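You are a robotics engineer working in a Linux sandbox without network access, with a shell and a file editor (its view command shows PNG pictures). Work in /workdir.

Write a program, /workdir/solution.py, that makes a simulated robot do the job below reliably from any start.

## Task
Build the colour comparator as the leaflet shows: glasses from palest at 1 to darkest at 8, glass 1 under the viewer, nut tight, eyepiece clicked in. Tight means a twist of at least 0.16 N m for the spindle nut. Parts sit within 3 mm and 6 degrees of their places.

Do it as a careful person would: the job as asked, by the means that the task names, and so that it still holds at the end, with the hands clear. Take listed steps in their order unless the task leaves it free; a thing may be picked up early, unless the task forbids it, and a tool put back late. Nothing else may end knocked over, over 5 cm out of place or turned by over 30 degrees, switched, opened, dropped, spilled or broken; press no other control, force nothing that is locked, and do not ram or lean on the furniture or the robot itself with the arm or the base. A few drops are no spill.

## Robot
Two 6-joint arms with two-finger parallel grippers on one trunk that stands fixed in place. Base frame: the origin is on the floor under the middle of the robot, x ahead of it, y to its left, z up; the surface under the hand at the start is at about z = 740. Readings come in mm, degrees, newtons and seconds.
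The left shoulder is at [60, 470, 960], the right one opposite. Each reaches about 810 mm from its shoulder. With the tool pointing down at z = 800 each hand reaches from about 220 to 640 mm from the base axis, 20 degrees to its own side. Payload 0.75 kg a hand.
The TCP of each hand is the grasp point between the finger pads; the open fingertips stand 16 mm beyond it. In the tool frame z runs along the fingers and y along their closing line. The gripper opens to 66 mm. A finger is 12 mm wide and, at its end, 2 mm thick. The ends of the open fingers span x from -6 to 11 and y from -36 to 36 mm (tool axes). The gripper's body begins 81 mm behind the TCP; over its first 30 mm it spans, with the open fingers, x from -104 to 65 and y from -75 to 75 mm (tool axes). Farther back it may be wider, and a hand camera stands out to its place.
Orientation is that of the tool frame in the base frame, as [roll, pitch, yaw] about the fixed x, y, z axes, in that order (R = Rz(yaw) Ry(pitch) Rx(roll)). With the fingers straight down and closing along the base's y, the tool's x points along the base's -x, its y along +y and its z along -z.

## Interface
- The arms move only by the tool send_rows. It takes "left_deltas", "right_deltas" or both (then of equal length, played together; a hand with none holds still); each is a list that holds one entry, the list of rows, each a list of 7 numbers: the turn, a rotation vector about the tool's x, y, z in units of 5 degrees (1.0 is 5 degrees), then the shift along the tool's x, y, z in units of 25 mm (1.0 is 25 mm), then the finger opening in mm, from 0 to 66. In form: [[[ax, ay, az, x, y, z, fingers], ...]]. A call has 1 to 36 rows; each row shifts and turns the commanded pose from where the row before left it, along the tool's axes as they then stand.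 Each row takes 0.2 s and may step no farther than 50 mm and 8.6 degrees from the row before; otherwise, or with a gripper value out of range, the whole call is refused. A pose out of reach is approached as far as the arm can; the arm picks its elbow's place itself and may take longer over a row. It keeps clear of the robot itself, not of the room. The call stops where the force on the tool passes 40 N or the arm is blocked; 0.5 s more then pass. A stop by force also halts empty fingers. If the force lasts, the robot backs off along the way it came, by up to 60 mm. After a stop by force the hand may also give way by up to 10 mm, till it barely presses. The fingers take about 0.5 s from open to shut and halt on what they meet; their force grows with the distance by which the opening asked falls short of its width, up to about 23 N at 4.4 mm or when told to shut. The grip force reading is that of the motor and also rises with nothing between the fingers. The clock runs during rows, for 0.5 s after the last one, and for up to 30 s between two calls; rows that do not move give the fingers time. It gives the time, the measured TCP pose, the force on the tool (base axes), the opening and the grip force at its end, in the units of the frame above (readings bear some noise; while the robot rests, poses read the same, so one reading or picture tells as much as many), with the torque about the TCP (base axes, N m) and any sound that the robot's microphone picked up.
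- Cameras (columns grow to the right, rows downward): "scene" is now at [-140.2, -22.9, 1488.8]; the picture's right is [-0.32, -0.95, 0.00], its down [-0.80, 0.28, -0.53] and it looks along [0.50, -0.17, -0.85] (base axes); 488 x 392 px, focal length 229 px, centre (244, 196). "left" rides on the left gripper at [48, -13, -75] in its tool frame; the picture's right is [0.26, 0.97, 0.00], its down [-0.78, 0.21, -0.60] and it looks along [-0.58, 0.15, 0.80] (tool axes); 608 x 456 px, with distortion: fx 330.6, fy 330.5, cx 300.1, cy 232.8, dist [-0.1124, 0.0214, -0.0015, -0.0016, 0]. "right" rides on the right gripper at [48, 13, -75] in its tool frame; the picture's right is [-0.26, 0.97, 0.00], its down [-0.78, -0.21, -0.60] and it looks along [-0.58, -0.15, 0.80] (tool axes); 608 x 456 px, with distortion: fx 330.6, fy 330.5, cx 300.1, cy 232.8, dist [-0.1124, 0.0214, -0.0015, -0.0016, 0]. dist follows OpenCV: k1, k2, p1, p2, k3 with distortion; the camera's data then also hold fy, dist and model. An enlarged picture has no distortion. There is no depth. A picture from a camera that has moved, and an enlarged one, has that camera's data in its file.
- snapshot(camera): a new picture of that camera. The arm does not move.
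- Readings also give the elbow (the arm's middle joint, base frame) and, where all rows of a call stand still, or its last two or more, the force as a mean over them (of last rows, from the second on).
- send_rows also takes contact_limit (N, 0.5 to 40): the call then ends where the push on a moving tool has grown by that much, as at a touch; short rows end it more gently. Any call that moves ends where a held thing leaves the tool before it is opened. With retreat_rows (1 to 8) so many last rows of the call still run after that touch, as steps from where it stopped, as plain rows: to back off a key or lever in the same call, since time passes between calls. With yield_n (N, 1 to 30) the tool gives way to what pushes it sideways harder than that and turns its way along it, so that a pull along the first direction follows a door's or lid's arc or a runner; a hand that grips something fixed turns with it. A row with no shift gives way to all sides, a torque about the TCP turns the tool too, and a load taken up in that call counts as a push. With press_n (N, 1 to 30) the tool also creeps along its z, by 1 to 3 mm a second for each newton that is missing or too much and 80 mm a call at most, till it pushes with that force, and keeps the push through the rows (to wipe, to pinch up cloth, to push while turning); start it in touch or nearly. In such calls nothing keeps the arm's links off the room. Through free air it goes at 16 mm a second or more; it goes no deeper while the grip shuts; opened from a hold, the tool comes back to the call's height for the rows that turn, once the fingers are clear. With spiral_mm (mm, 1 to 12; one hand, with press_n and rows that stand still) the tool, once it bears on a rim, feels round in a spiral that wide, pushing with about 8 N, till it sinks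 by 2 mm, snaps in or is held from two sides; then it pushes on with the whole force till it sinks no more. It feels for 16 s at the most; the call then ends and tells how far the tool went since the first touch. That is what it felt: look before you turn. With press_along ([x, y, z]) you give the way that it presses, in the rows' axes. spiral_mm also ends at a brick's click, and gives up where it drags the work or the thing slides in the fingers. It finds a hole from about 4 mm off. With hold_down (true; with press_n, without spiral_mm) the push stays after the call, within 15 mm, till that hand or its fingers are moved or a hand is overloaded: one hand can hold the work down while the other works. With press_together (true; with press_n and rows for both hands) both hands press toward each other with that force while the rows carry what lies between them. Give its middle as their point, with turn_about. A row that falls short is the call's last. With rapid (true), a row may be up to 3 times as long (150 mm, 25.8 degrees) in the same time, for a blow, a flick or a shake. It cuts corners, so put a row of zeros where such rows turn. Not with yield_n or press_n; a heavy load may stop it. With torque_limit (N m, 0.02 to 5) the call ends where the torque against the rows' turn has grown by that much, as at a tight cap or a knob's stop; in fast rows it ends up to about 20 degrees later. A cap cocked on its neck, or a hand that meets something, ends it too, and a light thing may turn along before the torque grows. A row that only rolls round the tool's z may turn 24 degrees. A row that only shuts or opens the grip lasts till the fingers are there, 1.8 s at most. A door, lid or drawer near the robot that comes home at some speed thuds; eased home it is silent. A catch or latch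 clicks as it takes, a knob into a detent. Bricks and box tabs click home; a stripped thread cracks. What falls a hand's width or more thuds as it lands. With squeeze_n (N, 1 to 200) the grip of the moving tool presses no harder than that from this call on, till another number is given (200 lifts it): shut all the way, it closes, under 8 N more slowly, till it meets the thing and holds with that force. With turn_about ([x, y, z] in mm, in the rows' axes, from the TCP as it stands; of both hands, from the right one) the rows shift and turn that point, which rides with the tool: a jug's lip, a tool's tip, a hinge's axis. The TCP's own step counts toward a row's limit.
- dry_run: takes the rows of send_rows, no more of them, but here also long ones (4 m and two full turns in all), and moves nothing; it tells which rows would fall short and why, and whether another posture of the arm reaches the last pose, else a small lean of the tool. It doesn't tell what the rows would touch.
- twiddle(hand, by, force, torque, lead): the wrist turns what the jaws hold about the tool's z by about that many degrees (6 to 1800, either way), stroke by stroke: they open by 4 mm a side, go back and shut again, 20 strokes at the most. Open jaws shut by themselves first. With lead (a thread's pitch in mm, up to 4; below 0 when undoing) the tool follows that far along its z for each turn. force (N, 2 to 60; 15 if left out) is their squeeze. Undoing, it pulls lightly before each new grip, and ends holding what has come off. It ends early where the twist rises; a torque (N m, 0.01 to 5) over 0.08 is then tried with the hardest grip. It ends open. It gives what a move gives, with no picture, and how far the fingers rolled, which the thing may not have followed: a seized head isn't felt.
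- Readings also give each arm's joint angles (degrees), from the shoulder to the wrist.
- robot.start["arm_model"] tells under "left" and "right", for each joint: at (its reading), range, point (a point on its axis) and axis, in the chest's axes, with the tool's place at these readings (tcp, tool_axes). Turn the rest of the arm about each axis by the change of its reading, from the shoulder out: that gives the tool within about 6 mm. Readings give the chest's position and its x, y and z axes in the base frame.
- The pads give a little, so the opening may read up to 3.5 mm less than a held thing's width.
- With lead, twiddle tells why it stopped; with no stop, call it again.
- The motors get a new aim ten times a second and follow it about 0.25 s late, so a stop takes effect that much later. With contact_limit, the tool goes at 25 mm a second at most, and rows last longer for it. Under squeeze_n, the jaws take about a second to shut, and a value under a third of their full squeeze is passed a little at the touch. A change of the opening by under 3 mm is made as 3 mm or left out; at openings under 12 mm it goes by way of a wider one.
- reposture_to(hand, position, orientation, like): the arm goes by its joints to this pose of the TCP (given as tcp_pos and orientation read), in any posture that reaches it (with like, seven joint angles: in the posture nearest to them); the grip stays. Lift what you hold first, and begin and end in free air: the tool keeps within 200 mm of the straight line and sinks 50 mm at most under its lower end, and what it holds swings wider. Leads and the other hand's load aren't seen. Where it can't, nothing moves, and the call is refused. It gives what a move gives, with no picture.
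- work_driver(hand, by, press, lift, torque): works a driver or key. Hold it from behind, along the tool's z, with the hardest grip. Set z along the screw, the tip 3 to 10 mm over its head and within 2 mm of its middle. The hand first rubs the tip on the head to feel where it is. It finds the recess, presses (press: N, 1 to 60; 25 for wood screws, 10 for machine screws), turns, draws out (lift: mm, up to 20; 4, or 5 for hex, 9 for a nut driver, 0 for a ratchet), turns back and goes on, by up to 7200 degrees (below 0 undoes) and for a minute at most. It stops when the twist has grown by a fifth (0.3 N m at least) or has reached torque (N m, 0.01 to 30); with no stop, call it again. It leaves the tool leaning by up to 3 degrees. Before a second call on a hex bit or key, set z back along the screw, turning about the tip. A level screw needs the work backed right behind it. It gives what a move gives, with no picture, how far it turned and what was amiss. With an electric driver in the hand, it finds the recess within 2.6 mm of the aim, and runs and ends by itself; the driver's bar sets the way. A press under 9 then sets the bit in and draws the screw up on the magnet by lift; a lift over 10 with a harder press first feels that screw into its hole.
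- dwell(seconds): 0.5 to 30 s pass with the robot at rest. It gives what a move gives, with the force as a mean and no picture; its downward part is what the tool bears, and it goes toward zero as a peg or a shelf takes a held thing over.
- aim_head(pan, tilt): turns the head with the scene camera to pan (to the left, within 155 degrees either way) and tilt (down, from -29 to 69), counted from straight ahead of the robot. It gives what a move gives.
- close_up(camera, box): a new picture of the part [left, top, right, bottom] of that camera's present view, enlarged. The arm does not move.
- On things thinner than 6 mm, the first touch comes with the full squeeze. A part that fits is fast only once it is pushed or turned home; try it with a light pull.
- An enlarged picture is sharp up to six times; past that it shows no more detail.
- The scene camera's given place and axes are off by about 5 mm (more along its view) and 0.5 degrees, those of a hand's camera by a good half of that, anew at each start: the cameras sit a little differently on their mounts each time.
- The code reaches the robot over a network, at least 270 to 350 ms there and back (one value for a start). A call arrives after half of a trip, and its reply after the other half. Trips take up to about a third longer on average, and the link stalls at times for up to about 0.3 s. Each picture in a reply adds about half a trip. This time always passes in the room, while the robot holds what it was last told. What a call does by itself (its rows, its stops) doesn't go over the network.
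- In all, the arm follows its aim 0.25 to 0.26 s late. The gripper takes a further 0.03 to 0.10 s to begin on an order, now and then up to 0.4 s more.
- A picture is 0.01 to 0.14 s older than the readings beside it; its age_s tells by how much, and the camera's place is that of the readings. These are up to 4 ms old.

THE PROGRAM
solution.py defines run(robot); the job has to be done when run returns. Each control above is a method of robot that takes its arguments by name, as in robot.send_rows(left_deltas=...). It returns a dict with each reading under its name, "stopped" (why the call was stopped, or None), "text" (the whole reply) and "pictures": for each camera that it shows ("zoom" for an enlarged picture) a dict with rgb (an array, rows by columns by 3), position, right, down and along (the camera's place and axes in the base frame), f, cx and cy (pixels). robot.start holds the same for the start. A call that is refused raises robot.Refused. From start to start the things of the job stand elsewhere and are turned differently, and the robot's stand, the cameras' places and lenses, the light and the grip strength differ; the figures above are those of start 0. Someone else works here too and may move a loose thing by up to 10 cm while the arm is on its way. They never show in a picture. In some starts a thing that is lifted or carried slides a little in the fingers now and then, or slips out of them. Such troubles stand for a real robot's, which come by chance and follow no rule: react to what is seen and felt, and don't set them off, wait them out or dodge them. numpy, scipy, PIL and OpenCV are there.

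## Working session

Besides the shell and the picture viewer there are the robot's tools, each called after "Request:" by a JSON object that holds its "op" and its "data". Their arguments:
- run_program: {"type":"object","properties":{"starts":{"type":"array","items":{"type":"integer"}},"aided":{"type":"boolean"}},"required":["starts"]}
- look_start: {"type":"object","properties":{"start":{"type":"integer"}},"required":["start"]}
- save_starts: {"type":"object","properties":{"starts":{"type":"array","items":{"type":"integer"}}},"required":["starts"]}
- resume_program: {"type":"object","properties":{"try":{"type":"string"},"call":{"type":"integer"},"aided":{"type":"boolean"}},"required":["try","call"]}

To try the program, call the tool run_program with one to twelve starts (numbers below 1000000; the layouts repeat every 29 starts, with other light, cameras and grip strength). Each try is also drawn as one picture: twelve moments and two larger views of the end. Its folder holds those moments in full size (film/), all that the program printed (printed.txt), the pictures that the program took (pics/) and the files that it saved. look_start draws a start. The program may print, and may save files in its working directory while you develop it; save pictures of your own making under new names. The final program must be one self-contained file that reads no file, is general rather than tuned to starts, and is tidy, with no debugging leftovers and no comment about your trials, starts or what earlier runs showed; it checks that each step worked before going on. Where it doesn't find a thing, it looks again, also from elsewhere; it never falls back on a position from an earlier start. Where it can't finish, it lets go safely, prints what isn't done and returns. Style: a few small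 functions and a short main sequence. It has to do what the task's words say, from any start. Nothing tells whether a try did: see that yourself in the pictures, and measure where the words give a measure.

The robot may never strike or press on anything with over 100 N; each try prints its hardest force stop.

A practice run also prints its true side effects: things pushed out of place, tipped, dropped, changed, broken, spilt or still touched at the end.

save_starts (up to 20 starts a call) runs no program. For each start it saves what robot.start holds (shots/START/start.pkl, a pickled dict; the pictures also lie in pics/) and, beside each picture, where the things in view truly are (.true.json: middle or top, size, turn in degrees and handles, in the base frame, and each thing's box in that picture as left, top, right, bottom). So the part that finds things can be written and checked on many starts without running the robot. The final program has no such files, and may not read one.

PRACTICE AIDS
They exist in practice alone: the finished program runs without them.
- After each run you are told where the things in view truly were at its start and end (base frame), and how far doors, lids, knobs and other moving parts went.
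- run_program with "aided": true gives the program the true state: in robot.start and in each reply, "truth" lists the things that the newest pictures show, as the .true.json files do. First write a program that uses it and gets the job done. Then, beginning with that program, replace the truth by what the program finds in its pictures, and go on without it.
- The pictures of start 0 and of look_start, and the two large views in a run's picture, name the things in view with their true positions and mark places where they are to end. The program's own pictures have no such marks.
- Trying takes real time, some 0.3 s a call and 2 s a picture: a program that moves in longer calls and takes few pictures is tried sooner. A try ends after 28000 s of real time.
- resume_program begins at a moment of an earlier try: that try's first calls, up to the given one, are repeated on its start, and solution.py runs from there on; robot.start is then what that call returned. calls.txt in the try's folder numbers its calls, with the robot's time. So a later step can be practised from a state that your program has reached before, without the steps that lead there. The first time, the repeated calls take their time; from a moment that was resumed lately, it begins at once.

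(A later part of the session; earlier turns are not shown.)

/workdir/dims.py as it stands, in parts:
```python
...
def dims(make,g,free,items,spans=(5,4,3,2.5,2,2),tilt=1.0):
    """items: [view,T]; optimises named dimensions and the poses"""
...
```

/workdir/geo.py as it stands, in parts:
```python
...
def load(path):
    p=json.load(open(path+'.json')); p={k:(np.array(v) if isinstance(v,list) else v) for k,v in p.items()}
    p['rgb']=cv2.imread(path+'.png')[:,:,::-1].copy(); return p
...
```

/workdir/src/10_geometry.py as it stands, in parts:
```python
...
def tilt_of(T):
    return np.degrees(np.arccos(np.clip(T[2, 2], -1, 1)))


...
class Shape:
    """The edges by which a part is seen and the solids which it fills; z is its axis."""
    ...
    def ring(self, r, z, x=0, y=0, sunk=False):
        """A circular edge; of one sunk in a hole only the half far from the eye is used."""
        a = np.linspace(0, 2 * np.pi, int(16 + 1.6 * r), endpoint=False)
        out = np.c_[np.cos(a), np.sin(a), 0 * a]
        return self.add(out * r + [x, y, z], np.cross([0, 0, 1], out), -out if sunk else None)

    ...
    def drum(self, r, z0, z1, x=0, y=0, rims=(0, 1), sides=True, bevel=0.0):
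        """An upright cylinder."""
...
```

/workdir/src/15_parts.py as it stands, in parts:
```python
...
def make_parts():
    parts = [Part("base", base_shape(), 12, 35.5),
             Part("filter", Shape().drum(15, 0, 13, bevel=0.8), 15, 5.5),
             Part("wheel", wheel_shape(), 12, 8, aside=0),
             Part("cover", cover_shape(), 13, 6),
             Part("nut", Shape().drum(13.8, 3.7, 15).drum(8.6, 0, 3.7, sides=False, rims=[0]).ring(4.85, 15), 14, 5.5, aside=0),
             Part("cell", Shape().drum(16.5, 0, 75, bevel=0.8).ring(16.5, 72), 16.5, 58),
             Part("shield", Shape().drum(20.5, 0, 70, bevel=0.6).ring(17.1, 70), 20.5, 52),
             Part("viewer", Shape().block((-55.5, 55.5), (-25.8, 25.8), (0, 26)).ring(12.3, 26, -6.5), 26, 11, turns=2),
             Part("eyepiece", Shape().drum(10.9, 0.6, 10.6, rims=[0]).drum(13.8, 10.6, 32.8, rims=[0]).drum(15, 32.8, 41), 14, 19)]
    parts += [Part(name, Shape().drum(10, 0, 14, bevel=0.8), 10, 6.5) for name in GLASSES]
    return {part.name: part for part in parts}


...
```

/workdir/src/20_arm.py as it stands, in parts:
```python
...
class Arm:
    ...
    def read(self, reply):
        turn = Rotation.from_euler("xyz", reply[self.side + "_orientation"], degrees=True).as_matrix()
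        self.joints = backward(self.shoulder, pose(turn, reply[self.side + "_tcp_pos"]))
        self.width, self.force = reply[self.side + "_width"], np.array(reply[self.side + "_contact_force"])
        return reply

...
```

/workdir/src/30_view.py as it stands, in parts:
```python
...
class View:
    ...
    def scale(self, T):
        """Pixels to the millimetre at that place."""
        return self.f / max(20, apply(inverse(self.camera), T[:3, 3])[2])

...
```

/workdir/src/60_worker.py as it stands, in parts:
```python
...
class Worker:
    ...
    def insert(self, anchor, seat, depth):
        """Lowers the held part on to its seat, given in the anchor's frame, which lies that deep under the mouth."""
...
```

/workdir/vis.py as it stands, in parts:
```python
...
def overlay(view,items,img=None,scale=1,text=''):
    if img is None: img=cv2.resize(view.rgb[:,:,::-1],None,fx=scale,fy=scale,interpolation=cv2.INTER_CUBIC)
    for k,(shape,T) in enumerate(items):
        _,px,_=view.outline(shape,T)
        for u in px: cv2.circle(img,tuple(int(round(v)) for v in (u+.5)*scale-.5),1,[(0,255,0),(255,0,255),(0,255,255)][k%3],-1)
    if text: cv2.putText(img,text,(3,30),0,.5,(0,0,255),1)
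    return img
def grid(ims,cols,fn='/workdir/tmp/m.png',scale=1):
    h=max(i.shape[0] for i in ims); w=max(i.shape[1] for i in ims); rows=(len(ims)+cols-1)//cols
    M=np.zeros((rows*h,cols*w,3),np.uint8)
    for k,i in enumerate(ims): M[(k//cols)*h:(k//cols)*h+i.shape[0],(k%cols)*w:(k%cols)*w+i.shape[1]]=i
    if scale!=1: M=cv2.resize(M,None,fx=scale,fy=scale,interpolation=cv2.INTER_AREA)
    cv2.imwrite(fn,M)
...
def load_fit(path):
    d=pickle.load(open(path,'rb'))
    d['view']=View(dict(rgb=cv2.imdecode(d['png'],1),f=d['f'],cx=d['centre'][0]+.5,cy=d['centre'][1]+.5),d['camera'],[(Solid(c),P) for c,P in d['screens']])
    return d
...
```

```bash
cd /workdir && cat src/40_eye.py src/50_plan.py src/60_worker.py src/70_job.py
```

```text
# ---------------------------------------------------------------- the hands' cameras

def variances(*deviations):
    return np.diag(np.square(np.hstack(deviations), dtype=float))


class Eye:
    """A hand's camera, with a Kalman filter over the joints' errors, the camera's mount and the part last seen."""

    def __init__(self, robot, arm):
        self.robot, self.arm = robot, arm
        self.lens = robot.start["pictures"][arm.side]
        self.mount = self.given_mount = inverse(arm.hand) @ camera_pose(self.lens)
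        self.restart()

    def restart(self):
        """Forgets all; of the joints' errors it is only known that they shift the fingertips little."""
        arm = self.arm
        arm.offsets, self.mount, self.target, self.joints = np.zeros(6), self.given_mount, None, arm.joints
        usual = backward(arm.shoulder, pose(DOWN, [400, 0.4 * arm.shoulder[1], 880]))
        shift = slopes(lambda q: forward(arm.shoulder, q), usual)[:3] / 5
        self.spread = variances(np.ones(6), [3.5] * 3, [0.35] * 3, np.ones(6))
        self.spread[:6, :6] = np.linalg.inv(np.linalg.inv(variances(1.5, 1.5, 1.5, 3, 2, 3.5)) + shift.T @ shift)

    def box_round(self, points):
        """The part of the picture that holds these points."""
        local = apply(inverse(self.arm.hand @ self.mount), points)
        rays = np.clip(local[:, :2] / np.maximum(local[:, 2:], 10), -1.2, 1.2)
        rays *= 1 + self.lens["dist"][0] * np.sum(rays ** 2, axis=1, keepdims=True)
        size = np.array(self.lens["rgb"].shape[1::-1])
        pixels = np.clip(self.lens["f"] * rays + [self.lens["cx"], self.lens["cy"]], 0, size)
        half = size / 2 * np.clip(((np.ptp(pixels, axis=0) + 50) / size).max(), 0.2, 1)
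        middle = np.clip((pixels.min(0) + pixels.max(0)) / 2, half, size - half)
        return np.r_[middle - half, middle + half].round().astype(int).tolist()

    def view(self, points, screens=()):
        """A close-up of these points, with the fingers and the given bodies as things that may hide them."""
        arm = self.arm
        picture = self.robot.close_up(camera=arm.side, box=self.box_round(points))["pictures"]["zoom"]
        arm.joints = backward(arm.shoulder, camera_pose(picture) @ inverse(self.given_mount))
        fingers = [(solid, arm.hand) for solid in finger_solids(arm.width)]
        return View(picture, arm.hand @ self.mount, fingers + list(screens))

    def find_fingertips(self):
        """Learns from the open fingers how the camera sits on the hand."""
        shape = fingertip_shape(self.arm.width)
        view = self.view(apply(self.arm.hand, 1.4 * shape.points))
        view.camera, view.screens = self.mount, []
        T, share, information = view.fit(shape, np.eye(4), self.spread[6:12, 6:12])
        if share > 0.75:
            self.mount = inverse(T) @ self.mount
            self.spread[6:12, 6:12] = np.linalg.inv(np.linalg.inv(self.spread[6:12, 6:12]) + information)
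            self.spread[6:9, 6:9] += variances([0.3] * 3)
        return share > 0.75

    def attend(self, part, doubt):
        """Takes the part as the filter's target, whose pose is known with the covariance doubt."""
        self.target = part
        self.spread[12:], self.spread[:, 12:] = 0, 0
        self.spread[12:, 12:] = doubt

    def observe(self, view, least=0.6):
        """Fits the target in the view and, if enough of its outline is found, corrects the filter."""
        arm, part = self.arm, self.target
        self.spread[:6, :6] += variances(np.abs(arm.joints - self.joints) * [0.002, 0.005, 0.005, 0.003, 0.003, 0.001])
        self.joints = arm.joints

        def seeming(change):
            camera = forward(arm.shoulder, arm.joints + arm.offsets + change[:6]) @ nudged(np.eye(4), change[6:12])
            return view.camera @ inverse(camera @ self.mount) @ nudged(part.pose, change[12:])

        H = slopes(seeming, np.zeros(18))
        ray = (part.pose - view.camera)[:3, 3] * (0.002 + 0.1 / part.span)
        spread = H @ self.spread @ H.T + variances([0.2] * 3, [0.1 + 10 / part.span] * 3)
        spread[:3, :3] += np.outer(ray, ray)
        T, share, information = view.fit(part.shape, part.pose, spread)
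        if share < least:
            return False
        gain = self.spread @ H.T @ np.linalg.inv(spread)
        change = gain @ gap(T, part.pose)
        self.spread -= gain @ (spread - np.linalg.inv(np.linalg.inv(spread) + information)) @ gain.T
        arm.offsets = arm.offsets + change[:6]
        self.mount = nudged(np.eye(4), change[6:12]) @ self.mount
        part.pose = nudged(part.pose, change[12:])
        view.camera = arm.hand @ self.mount
        return True


# ---------------------------------------------------------------- room to move

def surface(corners, spacing):
    """Points over the sides and ends of a body whose corners come in the order of itertools.product."""
    box = np.array(corners, float).reshape(2, 2, 2, 3)
    counts = [2 + int(norm(np.diff(box, axis=axis), axis=-1).max() / spacing) for axis in range(3)]
    shares = np.array(list(itertools.product(*(np.linspace(0, 1, count) for count in counts))))
    shares = shares[np.any((shares == 0) | (shares == 1), axis=1)]
    u, v, w = (np.c_[1 - share, share] for share in shares.T)
    return np.einsum("ni,nj,nk,ijkc->nc", u, v, w, box)


@functools.cache
def hand_points(opening):
    """Points on the fingers, the gripper's body, its cameras and the wrist, in the tool frame."""
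    fingers = [surface(solid.corners, 7) for solid in finger_solids(opening)]
    boxes = [((-25, 30), (-23 - opening / 2, 23 + opening / 2), (-81, -60)), ((-22, 22), (-75, 75), (-115, -81)),
             ((38, 65), (-25, 25), (-97, -72)), ((-104, -40), (-22, 22), (-150, -103)), ((-45, 45), (-45, 45), (-245, -115))]
    return np.vstack(fingers + [surface(list(itertools.product(*box)), 12) for box in boxes])


class Relief:
    """How high the parts stand over each spot of the table, when they are widened by a margin."""

    def __init__(self, parts, margin):
        self.tops = np.full((700, 1400), TABLE, np.float32)
        bodies = [apply(part.pose, solid.corners) for part in parts for solid in part.shape.solids]
        for corners in sorted(bodies, key=lambda body: body[:, 2].max()):
            cv2.fillConvexPoly(self.tops, cv2.convexHull(np.stack(self.cells(corners)[::-1], 1)), corners[:, 2].max())
        self.tops = cv2.dilate(self.tops, cv2.getStructuringElement(cv2.MORPH_ELLIPSE, (2 * margin + 1,) * 2))

    def cells(self, points):
        return tuple(np.clip(points[:, :2].round() + [-150, 700], 0, np.array(self.tops.shape) - 1).astype(np.int32).T)

    def clearance(self, points):
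        return (points[:, 2] - self.tops[self.cells(points)]).min()


def grasp_of(part, lean):
    """The hand's pose in the part's frame, leaning about the fingers' closing line."""
    rise = 3 * np.cos(np.radians(lean)) + 5 * abs(np.sin(np.radians(lean)))
    return at(z=part.grip + rise) @ pose(turn_by([0, -lean, 0]) @ DOWN) @ at(-part.aside, 0, -13)


def headroom(part):
    """How far above its grasp the hand waits to look at the part."""
    return min(part.height - part.grip, 20) + 26


class Room:
    """The table as the hand meets it while it deals with one part."""

    def __init__(self, parts, part):
        self.part, self.points = part, hand_points(opening_for(part))
        others = [other for other in parts.values() if other is not part and other.pose is not None]
        self.tight, self.roomy = Relief(others, 3), Relief(others, 10)

    def best_hand(self, arm, place, grasp, spins=None, slack=0):
        """The cost and the pose of the handiest of the grasps, turned about its axis, of the part at this place."""
        hands = place @ (self.part.spins if spins is None else spins) @ grasp
        costs = np.maximum(arm.strain(hands), arm.strain(at(z=headroom(self.part)) @ hands)) + 6 * (1 + hands[:, 2, 2])
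        best = np.inf, None
        for k in np.argsort(costs):
            if costs[k] >= best[0]:
                break
            points = apply(hands[k], self.points) + [0, 0, slack]
            off_body = points[:, 0].min() > 165 and norm(points[:, :2] - arm.shoulder[:2], axis=1).min() > 140
            if abs(hands[k, 2, 1]) < 0.15 and off_body and self.tight.clearance(points) > 1:
                cost = costs[k] + 2 * (self.roomy.clearance(points) < 1) + max(0, points[:, 0].max() - 640) / 8
                best = min(best, (cost, hands[k]), key=lambda option: option[0])
        return best

    def free_spots(self):
        """Places on the table where the part can stand clear of all others."""
        rim = apply(at(), [[r * np.cos(a), r * np.sin(a), 0] for r in np.linspace(0, self.part.span + 14, 6) for a in np.arange(0, 6.3, 0.2)])
        spots = [at(x, y, TABLE) for x in np.arange(275 + self.part.span, 610 - self.part.span, 35) for y in range(-455, 456, 35)]
        return [spot for spot in spots if self.roomy.clearance(apply(spot, rim)) > -1]


def opening_for(part):
    return min(66, round(2 * part.radius + 11))


# ---------------------------------------------------------------- taking and putting

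class Trouble(Exception):
    """Something is not as it was expected."""


class Worker:
    """An arm with its camera, and the part which it holds."""

    def __init__(self, robot, side, parts):
        self.robot, self.parts = robot, parts
        self.arm = Arm(robot, side)
        self.eye = Eye(robot, self.arm)
        self.held, self.hold = None, None

    def others(self, *but):
        return [part for part in self.parts.values() if part.pose is not None and part not in (self.held, *but)]

    def bulk(self):
        """Points on the hand and on what it holds, in the tool frame."""
        if self.held:
            return np.vstack([hand_points(opening_for(self.held)), apply(self.hold, self.held.corners)])
        return hand_points(round(self.arm.opening))

    def travel(self, goal):
        """Goes to the goal, no higher than is needed to pass over all that lies between."""
        arm, relief, points = self.arm, Relief(self.others(), 14), self.bulk()
        way = [forward(arm.shoulder, joints) for joints in arm.line(arm.hand, goal, 15)]
        level = 24 + max(T[2, 3] - relief.clearance(apply(T, points)) for T in way)
        start, end = (at(z=max(0, level - T[2, 3])) @ T for T in (arm.hand, goal))
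        if start[2, 3] > arm.hand[2, 3] + 8:
            arm.move(start)
        arm.move(end, rest=2)
        if arm.hand[2, 3] > goal[2, 3] + 8:
            arm.move(goal, stride=18)

    def view(self, part, *points):
        """A close-up of a part, or of these points."""
        screens = [(solid, other.pose) for other in self.others(part) for solid in other.shape.solids
                   if norm((other.pose - part.pose)[:2, 3]) < 80 + other.span + part.span]
        return self.eye.view(np.vstack(points or [apply(part.pose, part.shape.points)]), screens)

    def look(self, part, view=None):
        """Measures where the filter's target is."""
        view = view or self.view(part)
        load = [(solid, self.arm.hand @ self.hold) for solid in self.held.shape.solids] if self.held else []
        view.screens += load
        return self.eye.observe(view)

    def regard(self, doubt=1.0):
        """Measures how the held part sits in the fingers."""
        arm, part = self.arm, self.held
        part.pose = arm.hand @ self.hold
        view = self.view(part)
        H = slopes(lambda step: arm.hand @ at(2.8, 0, 14) @ nudged(np.eye(4), step) @ at(-2.8, 0, -14) @ self.hold, np.zeros(6))
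        spread = H @ variances(1.2, 0.4, 1.0, 0.6, 1.5, 1.5) @ H.T * doubt ** 2
        T, share, _ = view.fit(part.shape, arm.hand @ self.hold, spread)
        if share > 0.6:
            self.hold = inverse(arm.hand) @ T
        return share > 0.6

    def pick(self, part, hand):
        arm, eye, grasp = self.arm, self.eye, inverse(part.pose) @ hand
        arm.opening = opening_for(part)
        self.travel(at(z=headroom(part)) @ hand)
        eye.attend(part, variances(4, 4, 0.7, 0.3, 0.3, 3))
        if not self.look(part):
            raise Trouble(f"the {part.name} is not where it was")
        goal = part.pose @ grasp
        arm.lower(goal, [headroom(part) - 8, headroom(part) - 18, 8, 3, 0.3])
        arm.grip(0)
        self.held, self.hold = part, inverse(arm.hand) @ part.pose
        self.hold[1, 3] -= apply(self.hold, [0, 0, part.grip])[1]

    def lift(self, height):
        """Raises the held part and sees that it has come along."""
        self.arm.move(at(z=height) @ self.arm.hand, stride=20)
        self.check_hold()

    def check_hold(self):
        part = self.held
        if abs(self.arm.width - 2 * part.radius) > 4 or not (self.regard() or self.regard(3)):
            raise Trouble(f"the {part.name} is not in the fingers")

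    def release(self, opening, rise):
        arm, part = self.arm, self.held
        part.pose, self.held = arm.hand @ self.hold, None
        arm.grip(opening)
        arm.move(at(z=rise) @ arm.hand, stride=15)

    def set_down(self, hand):
        """Stands the held part on the table, with the hand in that pose."""
        arm, part = self.arm, self.held
        self.travel(at(z=22) @ hand)
        self.check_hold()
        arm.lower(hand, [12, 5, 1.5, 0])
        self.release(opening_for(part), 30)

    def insert(self, anchor, seat, depth):
        """Lowers the held part on to its seat, given in the anchor's frame, which lies that deep under the mouth."""
        arm, part = self.arm, self.held

        def above(height):
            return at(z=height) @ anchor.pose @ seat @ inverse(self.hold)

        self.travel(above(depth + 20))
        self.check_hold()
        self.eye.attend(anchor, variances(3, 3, 1, 0.4, 0.4, 3))
        if not self.look(anchor):
            raise Trouble(f"the {anchor.name} is not where it was")
        arm.lower(above(depth), [12, 8, 5, 2.5, 0.5, -2])
        if depth > 12:
            arm.move(above(6), stride=6)
        arm.lower(above(0), [2, 0, -1.5])


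# ---------------------------------------------------------------- the job

LEANS = (0, 12, -12, 24, -24, 36, -36, 48, -48, 60)
RELAY = 4


def route(workers, room, ends):
    """The first leg of the cheapest way to bring the part to where ends[worker, lean] are the costs of putting it.

    Gives the worker, its hand's pose for the pick and, unless that is the last leg, for setting the part down."""
    part = room.part

    def options(place):
        found = {key: room.best_hand(key[0].arm, place, grasp_of(part, key[1])) for key in itertools.product(workers, LEANS)}
        return {key: option for key, option in found.items() if option[0] < np.inf}

    picks, onward = options(part.pose), {key: (cost, None) for key, cost in ends.items()}
    if min((cost + ends.get(key, np.inf) for key, (cost, _) in picks.items()), default=np.inf) > RELAY:
        stages = [(norm((spot - part.pose)[:2, 3]) / 200, options(spot)) for spot in room.free_spots()]
        for _ in range(2):
            for detour, stage in stages:
                rest = min((cost + onward[key][0] for key, (cost, _) in stage.items() if key in onward), default=np.inf)
                for key, (cost, hand) in stage.items():
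                    if RELAY + detour + cost + rest < onward.get(key, [np.inf])[0]:
                        onward[key] = RELAY + detour + cost + rest, hand
    key = min(picks.keys() & onward.keys(), key=lambda key: picks[key][0] + onward[key][0], default=None)
    if key is None:
        raise Trouble(f"neither hand can get at the {part.name}")
    log("  route", part.name, key[0].arm.side, key[1], "cost %.1f + %.1f" % (picks[key][0], onward[key][0]), None if onward[key][1] is None else onward[key][1][:3, 3].round())
    return key[0], picks[key][1], onward[key][1]
```

```bash
cd /workdir && cat vis.py dev2.py devmount.py solution.py dims.py
```

```text
"""dev: load the src parts into one namespace + drawing helpers"""
import glob,pickle,sys,os
_ns=globals()
for _f in sorted(glob.glob('/workdir/src/*.py')): exec(compile(open(_f).read(),_f,'exec'),_ns)
np.set_printoptions(precision=2,suppress=True,linewidth=170)
def undist(p):
    if 'dist' not in p: return p
    K=np.array([[p['f'],0,p['cx']-.5],[0,p['fy'],p['cy']-.5],[0,0,1]]); K2=K.copy(); K2[1,1]=p['f']
    q=dict(p,rgb=cv2.undistort(p['rgb'],K,np.array(p['dist'],float),None,K2)); del q['dist']; return q
def overlay(view,items,img=None,scale=1,text=''):
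    if img is None: img=cv2.resize(view.rgb[:,:,::-1],None,fx=scale,fy=scale,interpolation=cv2.INTER_CUBIC)
    for k,(shape,T) in enumerate(items):
        _,px,_=view.outline(shape,T)
        for u in px: cv2.circle(img,tuple(int(round(v)) for v in (u+.5)*scale-.5),1,[(0,255,0),(255,0,255),(0,255,255)][k%3],-1)
    if text: cv2.putText(img,text,(3,30),0,.5,(0,0,255),1)
    return img
def grid(ims,cols,fn='/workdir/tmp/m.png',scale=1):
    h=max(i.shape[0] for i in ims); w=max(i.shape[1] for i in ims); rows=(len(ims)+cols-1)//cols
    M=np.zeros((rows*h,cols*w,3),np.uint8)
    for k,i in enumerate(ims): M[(k//cols)*h:(k//cols)*h+i.shape[0],(k%cols)*w:(k%cols)*w+i.shape[1]]=i
    if scale!=1: M=cv2.resize(M,None,fx=scale,fy=scale,interpolation=cv2.INTER_AREA)
    cv2.imwrite(fn,M)
def readpose(r,h): return pose(Rotation.from_euler('xyz',r[h+'_orientation'],degrees=True).as_matrix(), r[h+'_tcp_pos'])
NAMES={'comparator base':'base','daylight filter':'filter','colour wheel':'wheel','wheel cover':'cover','sample cell':'cell','light shield':'shield','prism viewer':'viewer','spindle nut':'nut','eyepiece':'eyepiece'}
def short(n): return NAMES.get(n, n.split()[0] if 'glass' in n else None)
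def true_pose(t,part):
    if abs(t['tilt'])>45: return at(*t['centre'],t['yaw'])@pose(turn_by([0,t['tilt'],0]))@at(z=-part.height/2)
    return at(*t['centre'][:2],t['foot_top_z'][0],t['yaw'])
def trace_fits(folder='.',save=True,log=print):
    """logs every View.fit, saves an overlay and the data for replays"""
    orig=View.fit; n=[0]
    def fit(self,shape,expected,spread,*more,**named):
        import time; t=time.process_time(); T,share,I=orig(self,shape,expected,spread,*more,**named); n[0]+=1
        log('  fit%03d %-8s share %.2f n %d'%(n[0],getattr(shape,'name',''),share,len(self.outline(shape,T)[0])),'inn',gap(T,expected).round(1),'sd',np.sqrt(np.diag(spread)).round(1),'%.1fs'%(time.process_time()-t))
        if save:
            cv2.imwrite(f'{folder}/fit{n[0]:03d}.jpg',overlay(self,[(shape,T)],text='%d %.2f'%(n[0],share)))
            pickle.dump(dict(png=cv2.imencode('.png',self.rgb)[1],f=self.f,centre=self.centre,camera=self.camera,screens=[(s.corners,P) for s,P in self.screens],name=getattr(shape,'name',''),expected=expected,spread=spread,T=T,share=share),open(f'{folder}/fit{n[0]:03d}.pkl','wb'))
        return T,share,I
    View.fit=fit
def load_fit(path):
    d=pickle.load(open(path,'rb'))
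    d['view']=View(dict(rgb=cv2.imdecode(d['png'],1),f=d['f'],cx=d['centre'][0]+.5,cy=d['centre'][1]+.5),d['camera'],[(Solid(c),P) for c,P in d['screens']])
    return d
_mp=make_parts
def make_parts():
    P=_mp()
    for n,p in P.items(): p.shape.name=n
    return P

_out=[None]
def log(*a):
    if _out[0] is None: _out[0]=open('out.txt','w')
    print(*a,file=_out[0],flush=True)
"""dev harness: call counting, checkpoints, logging"""
import sys; sys.path.insert(0,'/workdir')
from vis import *
import json,time
LIMIT=dict(seconds=900,calls=700)
class Watchdog(BaseException): pass
class Rec:
    def __init__(s,robot,n=0):
        s._r=robot; s.start=robot.start; s.Refused=robot.Refused; s.n=n; s.calls=[]; s.last=robot.start; s.t0=time.time()
    def __getattr__(s,n):
        if n.startswith('__'): raise AttributeError(n)
        def f(**k):
            if time.time()-s.t0>LIMIT['seconds'] or len(s.calls)>LIMIT['calls']: raise Watchdog('out of time')
            r=getattr(s._r,n)(**k); s.n+=1
            s.calls.append(dict(n=s.n,name=n,args=k,reply={a:b for a,b in r.items() if a!='pictures'}))
            if 'clock' in r: s.last=r
            if r.get('stopped'): log('   [%d] %s STOPPED: %s'%(s.n,n,r['stopped']))
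            return r
        return f
class _P(pickle.Pickler):
    def persistent_id(s,o): return 'robot' if isinstance(o,Rec) else None
def save_state(rec,obj,name):
    with open(f'state_{name}.pkl','wb') as f: _P(f).dump((rec.n,obj))
    pickle.dump(rec.calls,open('calls.pkl','wb'))
    log('CHECKPOINT',name,'call',rec.n)
def load_state(rec,path):
    class U(pickle.Unpickler):
        def persistent_load(s,p): return rec
    rec.n,obj=U(open(path,'rb')).load(); return obj
def truth_parts(start,parts):
    for f in glob.glob(f'/workdir/shots/{start}/pics/*.true.json'):
        for t in json.load(open(f))['things']:
            n=short(t['name'])
            if n: parts[n].pose=true_pose(t,parts[n])
def tr(reply,*names):
    for t in reply.get('truth',[]):
        if short(t['name']) in names: log('   truth',short(t['name']),t['centre'],'yaw',t['yaw'],'tilt',t['tilt'],t['foot_top_z'])
def dev(f):
    def run(robot):
        rec=Rec(robot); trace_fits(log=log)
        try: f(rec)
        except BaseException:
            import traceback; log(traceback.format_exc()); print('EXCEPTION',traceback.format_exc()[-300:])
        pickle.dump(rec.calls,open('calls.pkl','wb'))
    return run
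from dev2 import *
def setup(robot,path):
    W=load_state(robot,path); Ws=list(W.values()); parts=Ws[0].parts
    fresh=make_parts()
    for n in parts: fresh[n].pose=parts[n].pose; parts[n]=fresh[n]
    return W,Ws,parts
def park(Ws,but=None):
    for o in Ws:
        P=pose(DOWN,[330,o.arm.shoulder[1],1000])
        if o is not but and norm((o.arm.hand-P)[:3,3])>50: o.travel(P)
def fetch(robot,Ws,name,anchor,seat,leans):
    parts=Ws[0].parts; p=parts[name]
    for _ in range(4):
        room=Room(parts,p); spins=None if name!='viewer' else np.eye(4)[None]
        ends={(w,l):room.best_hand(w.arm,anchor.pose@seat,grasp_of(p,l),slack=5)[0] for w in Ws for l in leans}
        w,hand,stage=route(Ws,room,{k:c for k,c in ends.items() if c<np.inf})
        park(Ws,w); grasp=inverse(p.pose)@hand
        try: w.pick(p,hand)
        except Trouble as e:
            log('TROUBLE',e); park(Ws)
            for t in robot.snapshot(camera='scene')['truth']:
                n=short(t['name'])
                if n and n!='base' and t['foot_top_z'][0]<742: parts[n].pose=true_pose(t,parts[n])
            continue
        log('  width',w.arm.width,'err',gap(w.arm.hand,p.pose@grasp)); w.lift(25); log('  hold',gap(w.hold,inverse(grasp)))
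        if stage is None: break
        w.set_down(stage); tr(robot.last,name); log('  believed',p.pose[:3,3])
    c,hand=room.best_hand(w.arm,anchor.pose@seat,inverse(w.hold),spins,slack=5)
    log('  put cost',c,backward(w.arm.shoulder,hand).round())
    return w,inverse(anchor.pose)@hand@w.hold
def seen(w,p,anchor,seat):
    S=inverse(anchor.pose)@p.pose; S=seat@at(yaw=yaw_of(inverse(seat)@S)); p.pose=anchor.pose@S
    v=w.view(p); T,sh,_=v.fit(p.shape,p.pose,variances(1.5,1.5,1.5,2,2,3)); log('  seen',sh,gap(T,p.pose))
import sys; sys.path.insert(0,'/workdir')
from devmount import *
@dev
def run(robot):
    W,Ws,parts=setup(robot,'/workdir/runs/028_start0/state_tight.pkl'); base,wheel=parts['base'],parts['wheel']
    parts['nut'].pose=base.pose@at(-40,0,80)
    p=parts['cell']; seat=at(52,0,24)
    w,S=fetch(robot,Ws,'cell',base,seat,(0,12,-12,-24,24)); w.insert(base,S,10); tr(robot.last,'cell'); w.arm.lower(base.pose@S@inverse(w.hold),[-4,-7]); tr(robot.last,'cell'); w.release(41,35); tr(robot.last,'cell'); seen(w,p,base,seat)
    save_state(robot,W,'cell')
    p=parts['shield']; seat=at(52,0,34)
    w,S=fetch(robot,Ws,'shield',base,seat,(0,12,-12,-24,24)); w.insert(base,S,65); tr(robot.last,'shield','cell'); w.release(50,35); tr(robot.last,'shield','cell'); seen(w,p,base,seat)
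    save_state(robot,W,'shield')
    p=parts['viewer']; seat=at(42.5,0,95)
    w,S=fetch(robot,Ws,'viewer',base,seat,(0,12,-12,-24,24)); w.insert(base,S,9); tr(robot.last,'viewer','shield'); w.release(62,35); tr(robot.last,'viewer','shield'); seen(w,p,base,seat)
    save_state(robot,W,'viewer')
    p=parts['eyepiece']; seat=at(-6.5,0,15.4); v=parts['viewer']
    w,S=fetch(robot,Ws,'eyepiece',v,seat,(0,12,-12,-24,24,-36,-48)); w.insert(v,S,10.6); tr(robot.last,'eyepiece','viewer')
    save_state(robot,W,'eye')
import sys; sys.path.insert(0,'/workdir')
from dev2 import *
from scipy.optimize import least_squares
def loadview(path,screens=()):
    p=json.load(open(path+'.json')); p['rgb']=cv2.imread(path+'.png')[:,:,::-1].copy(); p=undist(p)
    return View(p,camera_pose(p),screens)
def dims(make,g,free,items,spans=(5,4,3,2.5,2,2),tilt=1.0):
    """items: [view,T]; optimises named dimensions and the poses"""
    g=dict(g); T0=[T for _,T in items]
    for span in spans:
        A=[];b=[]; n=len(free)+6*len(items); shares=[]
        for k,(v,T) in enumerate(items):
            sh=make(**g); P,px,nr=v.outline(sh,T); off,ok=v.edges(px,nr,span); shares.append(np.mean(ok&(abs(off)<1)))
            J=np.zeros((len(P),n))
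            for i,f in enumerate(free):
                P2,_=make(**dict(g,**{f:g[f]+.01})).outline(apply(inverse(T),v.camera[:3,3])); P2=apply(T,P2)
                near=norm(P2[None]-P[:,None],axis=2).argmin(1); good=norm(P2[near]-P,axis=1)<.05
                J[:,i]=np.where(good,((v.pixels(P2[near])-px)*nr).sum(1)*100,0)
            for i in range(6): J[:,len(free)+6*k+i]=((v.pixels(apply(nudged(T,np.eye(6)[i]*.01)@inverse(T),P))-px)*nr).sum(1)*100
            w=ok/np.sqrt(1+(off/(.35*span))**2); A.append(J*w[:,None]); b.append(off*w)
            pr=np.zeros((6,n)); W=1/np.array([20,20,20,tilt,tilt,3]); pr[:,len(free)+6*k:][:,:6]=np.diag(W); A.append(pr); b.append(W*gap(T0[k],T))
        A.append(np.eye(n)[:len(free)]*.7); b.append(np.zeros(len(free)))
        x=np.linalg.lstsq(np.vstack(A),np.hstack(b),rcond=None)[0]
        for i,f in enumerate(free): g[f]=float(g[f]+x[i])
        for k,it in enumerate(items): it[1]=nudged(it[1],x[len(free)+6*k:][:6])
    print({k:round(x,2) for k,x in g.items()},np.round(shares,2))
    return g
```

```bash
cd /workdir && ls tmp/k | head -20; cat > tmp/a.py <<'E'
import sys; sys.path.insert(0,'/workdir')
from dims import *
P=make_parts(); ims=[]
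for i in (1,2,3,4):
    d=load_fit(f'tmp/k/fit00{i}.pkl'); print(d['name'],d['share'],d['view'].size,d['view'].scale(d['T']))
    ims.append(overlay(d['view'],[(P['cell'].shape,d['T'])]))
ims=ims[:1]+[load_fit('tmp/k/fit001.pkl')['view'].rgb[:,:,::-1], cv2.imread('runs/004_start0/pics/034_zoom.png')]
grid(ims,3)
E
python - < tmp/a.py
```

```text
fit001.jpg
fit001.pkl
fit002.jpg
fit002.pkl
fit003.jpg
fit003.pkl
fit004.jpg
fit004.pkl
cell 0.38372093023255816 [608 454] 4.587126556521415
cell 0.5232558139534884 [608 454] 4.575643374135053
cell 0.41040462427745666 [608 454] 4.580108488892503
cell 0.42441860465116277 [608 454] 4.630594159375928
```

View /workdir/tmp/m.png

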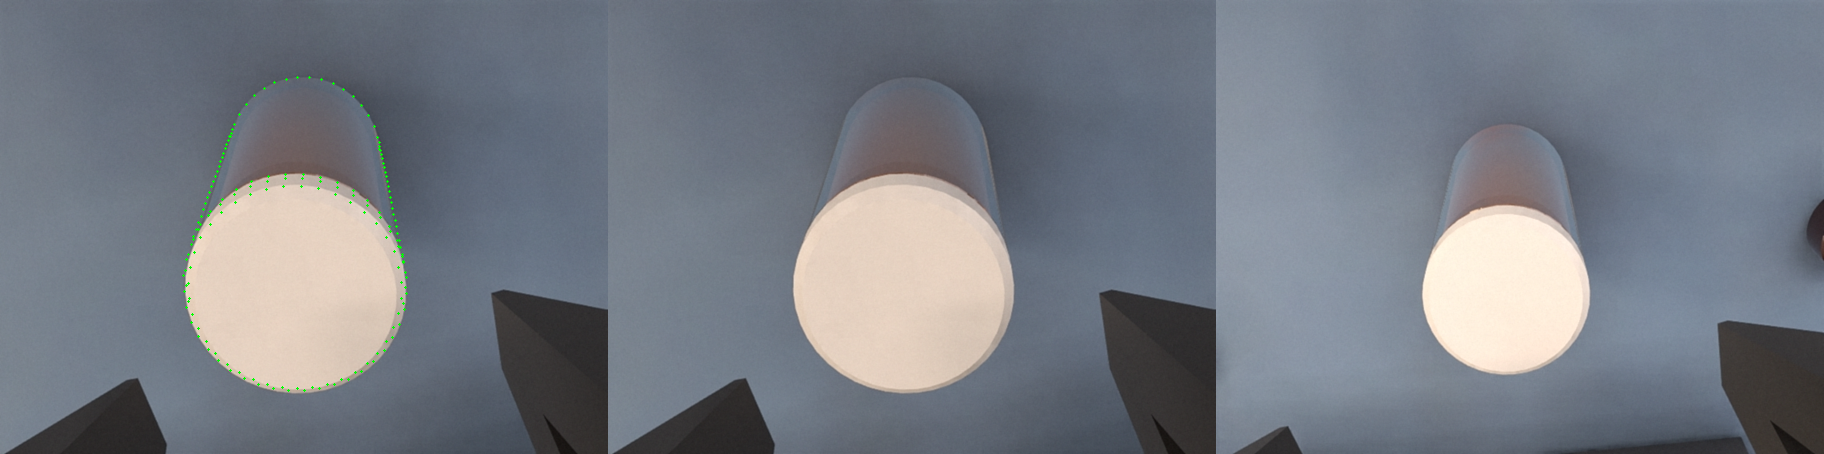

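```bash
cd /workdir && cat > tmp/a.py <<'E'
import sys; sys.path.insert(0,'/workdir')
from dims import *
def make(rt,rc,zc,rb,zb,z0):
    s=Shape().drum(rt,z0,zc,rims=[0]).drum(rc,zc,zb,rims=[0],sides=False).ring(rb,75)
    return s
items=[]
for i in (1,2,3,4):
    d=load_fit(f'tmp/k/fit00{i}.pkl'); items.append([d['view'],d['T']])
    print(d['T'][:3,3],d['expected'][:3,3])
for g0 in [dict(rt=15.8,rc=16.5,zc=72,rb=15.3,zb=73.8,z0=.5)]:
  for free in (['rt','zc','rb'],['rt','zc','rb','z0']):
    it=[[v,T.copy()] for v,T in items]
    g=dims(make,g0,free,it,tilt=.3)
    print([ (T[:3,3].round(1),round(tilt_of(T),1)) for v,T in it])
v,T=it[0]
grid([overlay(v,[(make(**g),T)],scale=2)],1)
E
python - < tmp/a.py
```

```text
[ 318.8  -115.88  741.5 ] [ 319. -115.  740.]
[ 318.44 -115.97  740.71] [ 319. -115.  740.]
[ 318.6  -115.95  741.07] [ 319. -115.  740.]
[ 318.51 -116.06  740.93] [ 319. -115.  740.]
{'rt': 16.17, 'rc': 16.5, 'zc': 69.46, 'rb': 14.82, 'zb': 73.8, 'z0': 0.5} [0.76 0.68 0.72 0.77]
[(array([ 318.3, -115.5,  742.7]), np.float64(0.3)), (array([ 317.8, -115.9,  742.5]), np.float64(0.3)), (array([ 318.2, -115.6,  742.5]), np.float64(0.4)), (array([ 318. , -115.7,  742.7]), np.float64(0.3))]
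{'rt': 16.27, 'rc': 16.5, 'zc': 69.03, 'rb': 14.86, 'zb': 73.8, 'z0': -0.68} [0.87 0.65 0.77 0.8 ]
[(array([ 318.7, -115.7,  742.2]), np.float64(0.3)), (array([ 318.2, -115.9,  742. ]), np.float64(0.3)), (array([ 318.5, -115.7,  742. ]), np.float64(0.4)), (array([ 318.3, -115.8,  742.3]), np.float64(0.3))]
```

View /workdir/tmp/m.png

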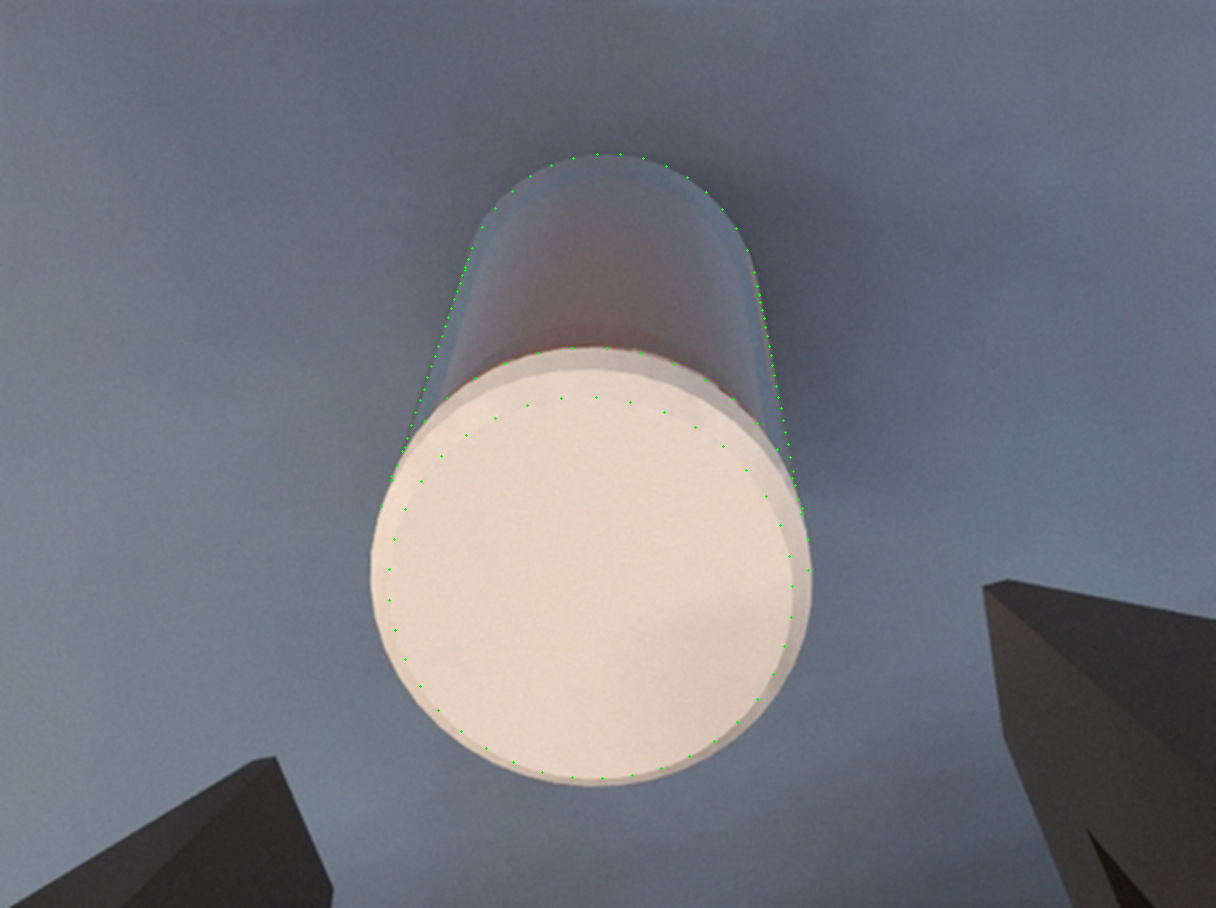

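```bash
cd /workdir && cat > tmp/a.py <<'E'
import sys; sys.path.insert(0,'/workdir')
from dims import *
def make(rt,rc,zc,rb,zb,z0):
    s=Shape().drum(rt,z0,zc,rims=[0]).drum(rc,zc,zb).ring(rb,75)
    return s
items=[]
for i in (1,2,3,4):
    d=load_fit(f'tmp/k/fit00{i}.pkl'); items.append([d['view'],d['T']])
for g0 in [dict(rt=16.2,rc=16.5,zc=69.3,rb=15,zb=73.5,z0=.5)]:
  for free in (['rt','zc','rb','zb'],['rt','zc','rb','z0','zb']):
    it=[[v,T.copy()] for v,T in items]
    g=dims(make,g0,free,it,tilt=.3)
    print([ (T[:3,3].round(1),round(tilt_of(T),1)) for v,T in it])
sh=Shape().drum(16,0.5,69.5,rims=[0]).drum(16.5,69.5,73.5).ring(15,75)
for i in (1,2,3,4):
    d=load_fit(f'tmp/k/fit00{i}.pkl'); T,s,_=d['view'].fit(sh,d['expected'],d['spread']); print(s,T[:3,3],tilt_of(T))
E
python - < tmp/a.py
```

```text
{'rt': 16.33, 'rc': 16.5, 'zc': 68.48, 'rb': 14.97, 'zb': 73.53, 'z0': 0.5} [0.77 0.86 0.69 0.75]
[(array([ 318.7, -115.7,  741.4]), np.float64(0.4)), (array([ 318.2, -115.8,  741.4]), np.float64(0.4)), (array([ 318.5, -115.7,  741.3]), np.float64(0.4)), (array([ 318.4, -115.8,  741.5]), np.float64(0.4))]
{'rt': 16.35, 'rc': 16.5, 'zc': 68.47, 'rb': 14.96, 'zb': 73.4, 'z0': -0.54} [0.75 0.78 0.7  0.71]
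[(array([ 318.9, -115.7,  741.4]), np.float64(0.3)), (array([ 318.3, -115.9,  741.5]), np.float64(0.4)), (array([ 318.7, -115.8,  741.3]), np.float64(0.4)), (array([ 318.5, -115.9,  741.5]), np.float64(0.3))]
0.7828571428571428 [ 318.24 -115.85  741.48] 0.47735779327918815
0.76 [ 317.67 -116.    741.56] 0.5595587218022301
0.7784090909090909 [ 318.02 -115.84  741.34] 0.5133498207109856
0.7942857142857143 [ 317.87 -115.99  741.55] 0.5046286311325269
```

```bash
cd /workdir && python - <<'E'
import re
s=open('src/15_parts.py').read()
s=s.replace('Shape().drum(16.5, 0, 75, bevel=0.8).ring(16.5, 72)','Shape().drum(16.3, 0, 68.5, rims=[0]).drum(16.5, 68.5, 73.5).ring(15, 75)')
open('src/15_parts.py','w').write(s)
E
grep -n '"cell"' src/15_parts.py; sed -i 's/LIMIT=dict(seconds=900,calls=700)/LIMIT=dict(seconds=600,calls=400)/' dev2.py; grep -h -A3 "eyepiece" shots/0/pics/000_scene.true.json | head -30; python - <<'E'
import json
d=json.load(open('/workdir/shots/0/pics/000_scene.true.json'))
print(d.keys())
for k in d:
    if k!='things': print(k,d[k])
for t in d['things']: print(t)
E
```

```text
46:             Part("cell", Shape().drum(16.3, 0, 68.5, rims=[0]).drum(16.5, 68.5, 73.5).ring(15, 75), 16.5, 58),
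dict_keys(['time_s', 'things'])
time_s 0.0
{'name': 'comparator base', 'centre': [475.0, -150.0, 792.0], 'size': [210.0, 132.0, 104.0], 'yaw': -91.0, 'tilt': 0, 'foot_top_z': [740.0, 844.0], 'box': [194, 138, 253, 179]}
{'name': 'daylight filter', 'centre': [561.0, -309.0, 746.0], 'size': [30.0, 30.0, 13.0], 'yaw': -147.0, 'tilt': 0, 'foot_top_z': [740.0, 753.0], 'box': [249, 134, 256, 140]}
{'name': 'colour wheel', 'centre': [576.0, 189.0, 750.0], 'size': [118.0, 116.0, 19.0], 'yaw': -11.0, 'tilt': 0, 'foot_top_z': [740.0, 759.0], 'box': [124, 152, 153, 175]}
{'name': 'white glass standard', 'centre': [420.0, 84.0, 747.0], 'size': [20.0, 20.0, 14.0], 'yaw': -101.0, 'tilt': 0, 'foot_top_z': [740.0, 754.0]}
{'name': 'cream glass standard', 'centre': [395.0, 131.0, 747.0], 'size': [20.0, 20.0, 14.0], 'yaw': 144.0, 'tilt': 0, 'foot_top_z': [740.0, 754.0]}
{'name': 'yellow glass standard', 'centre': [347.0, 207.0, 747.0], 'size': [20.0, 20.0, 14.0], 'yaw': 98.0, 'tilt': 0, 'foot_top_z': [740.0, 754.0], 'box': [136, 207, 143, 214]}
{'name': 'gold glass standard', 'centre': [548.0, 89.0, 747.0], 'size': [20.0, 20.0, 14.0], 'yaw': -7.0, 'tilt': 0, 'foot_top_z': [740.0, 754.0]}
{'name': 'orange glass standard', 'centre': [311.0, 265.0, 747.0], 'size': [20.0, 20.0, 14.0], 'yaw': -155.0, 'tilt': 0, 'foot_top_z': [740.0, 754.0], 'box': [120, 221, 127, 227]}
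{'name': 'red glass standard', 'centre': [423.0, 31.0, 747.0], 'size': [20.0, 20.0, 14.0], 'yaw': 32.0, 'tilt': 0, 'foot_top_z': [740.0, 754.0]}
{'name': 'brown glass standard', 'centre': [340.0, -21.0, 747.0], 'size': [20.0, 20.0, 14.0], 'yaw': -164.0, 'tilt': 0, 'foot_top_z': [740.0, 754.0], 'box': [198, 191, 204, 198]}
{'name': 'black glass standard', 'centre': [413.0, 264.0, 747.0], 'size': [20.0, 20.0, 14.0], 'yaw': -106.0, 'tilt': 0, 'foot_top_z': [740.0, 754.0], 'box': [118, 197, 125, 203]}
{'name': 'wheel cover', 'centre': [515.0, -495.0, 748.0], 'size': [112.0, 112.0, 16.0], 'yaw': 86.0, 'tilt': 0, 'foot_top_z': [740.0, 756.0], 'box': [282, 126, 307, 144]}
{'name': 'sample cell', 'centre': [319.0, -115.0, 777.0], 'size': [33.0, 33.0, 75.0], 'yaw': 134.0, 'tilt': 0, 'foot_top_z': [740.0, 815.0], 'box': [221, 178, 231, 196]}
{'name': 'light shield', 'centre': [533.0, -390.0, 775.0], 'size': [41.0, 41.0, 70.0], 'yaw': 163.0, 'tilt': 0, 'foot_top_z': [740.0, 810.0], 'box': [267, 123, 278, 141]}
{'name': 'prism viewer', 'centre': [358.0, -400.0, 753.0], 'size': [111.0, 52.0, 26.0], 'yaw': 91.0, 'tilt': 0, 'foot_top_z': [740.0, 766.0], 'box': [275, 155, 306, 175]}
{'name': 'spindle nut', 'centre': [350.0, -236.0, 748.0], 'size': [28.0, 28.0, 15.0], 'yaw': -151.0, 'tilt': 0, 'foot_top_z': [740.0, 755.0], 'box': [250, 173, 257, 181]}
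```

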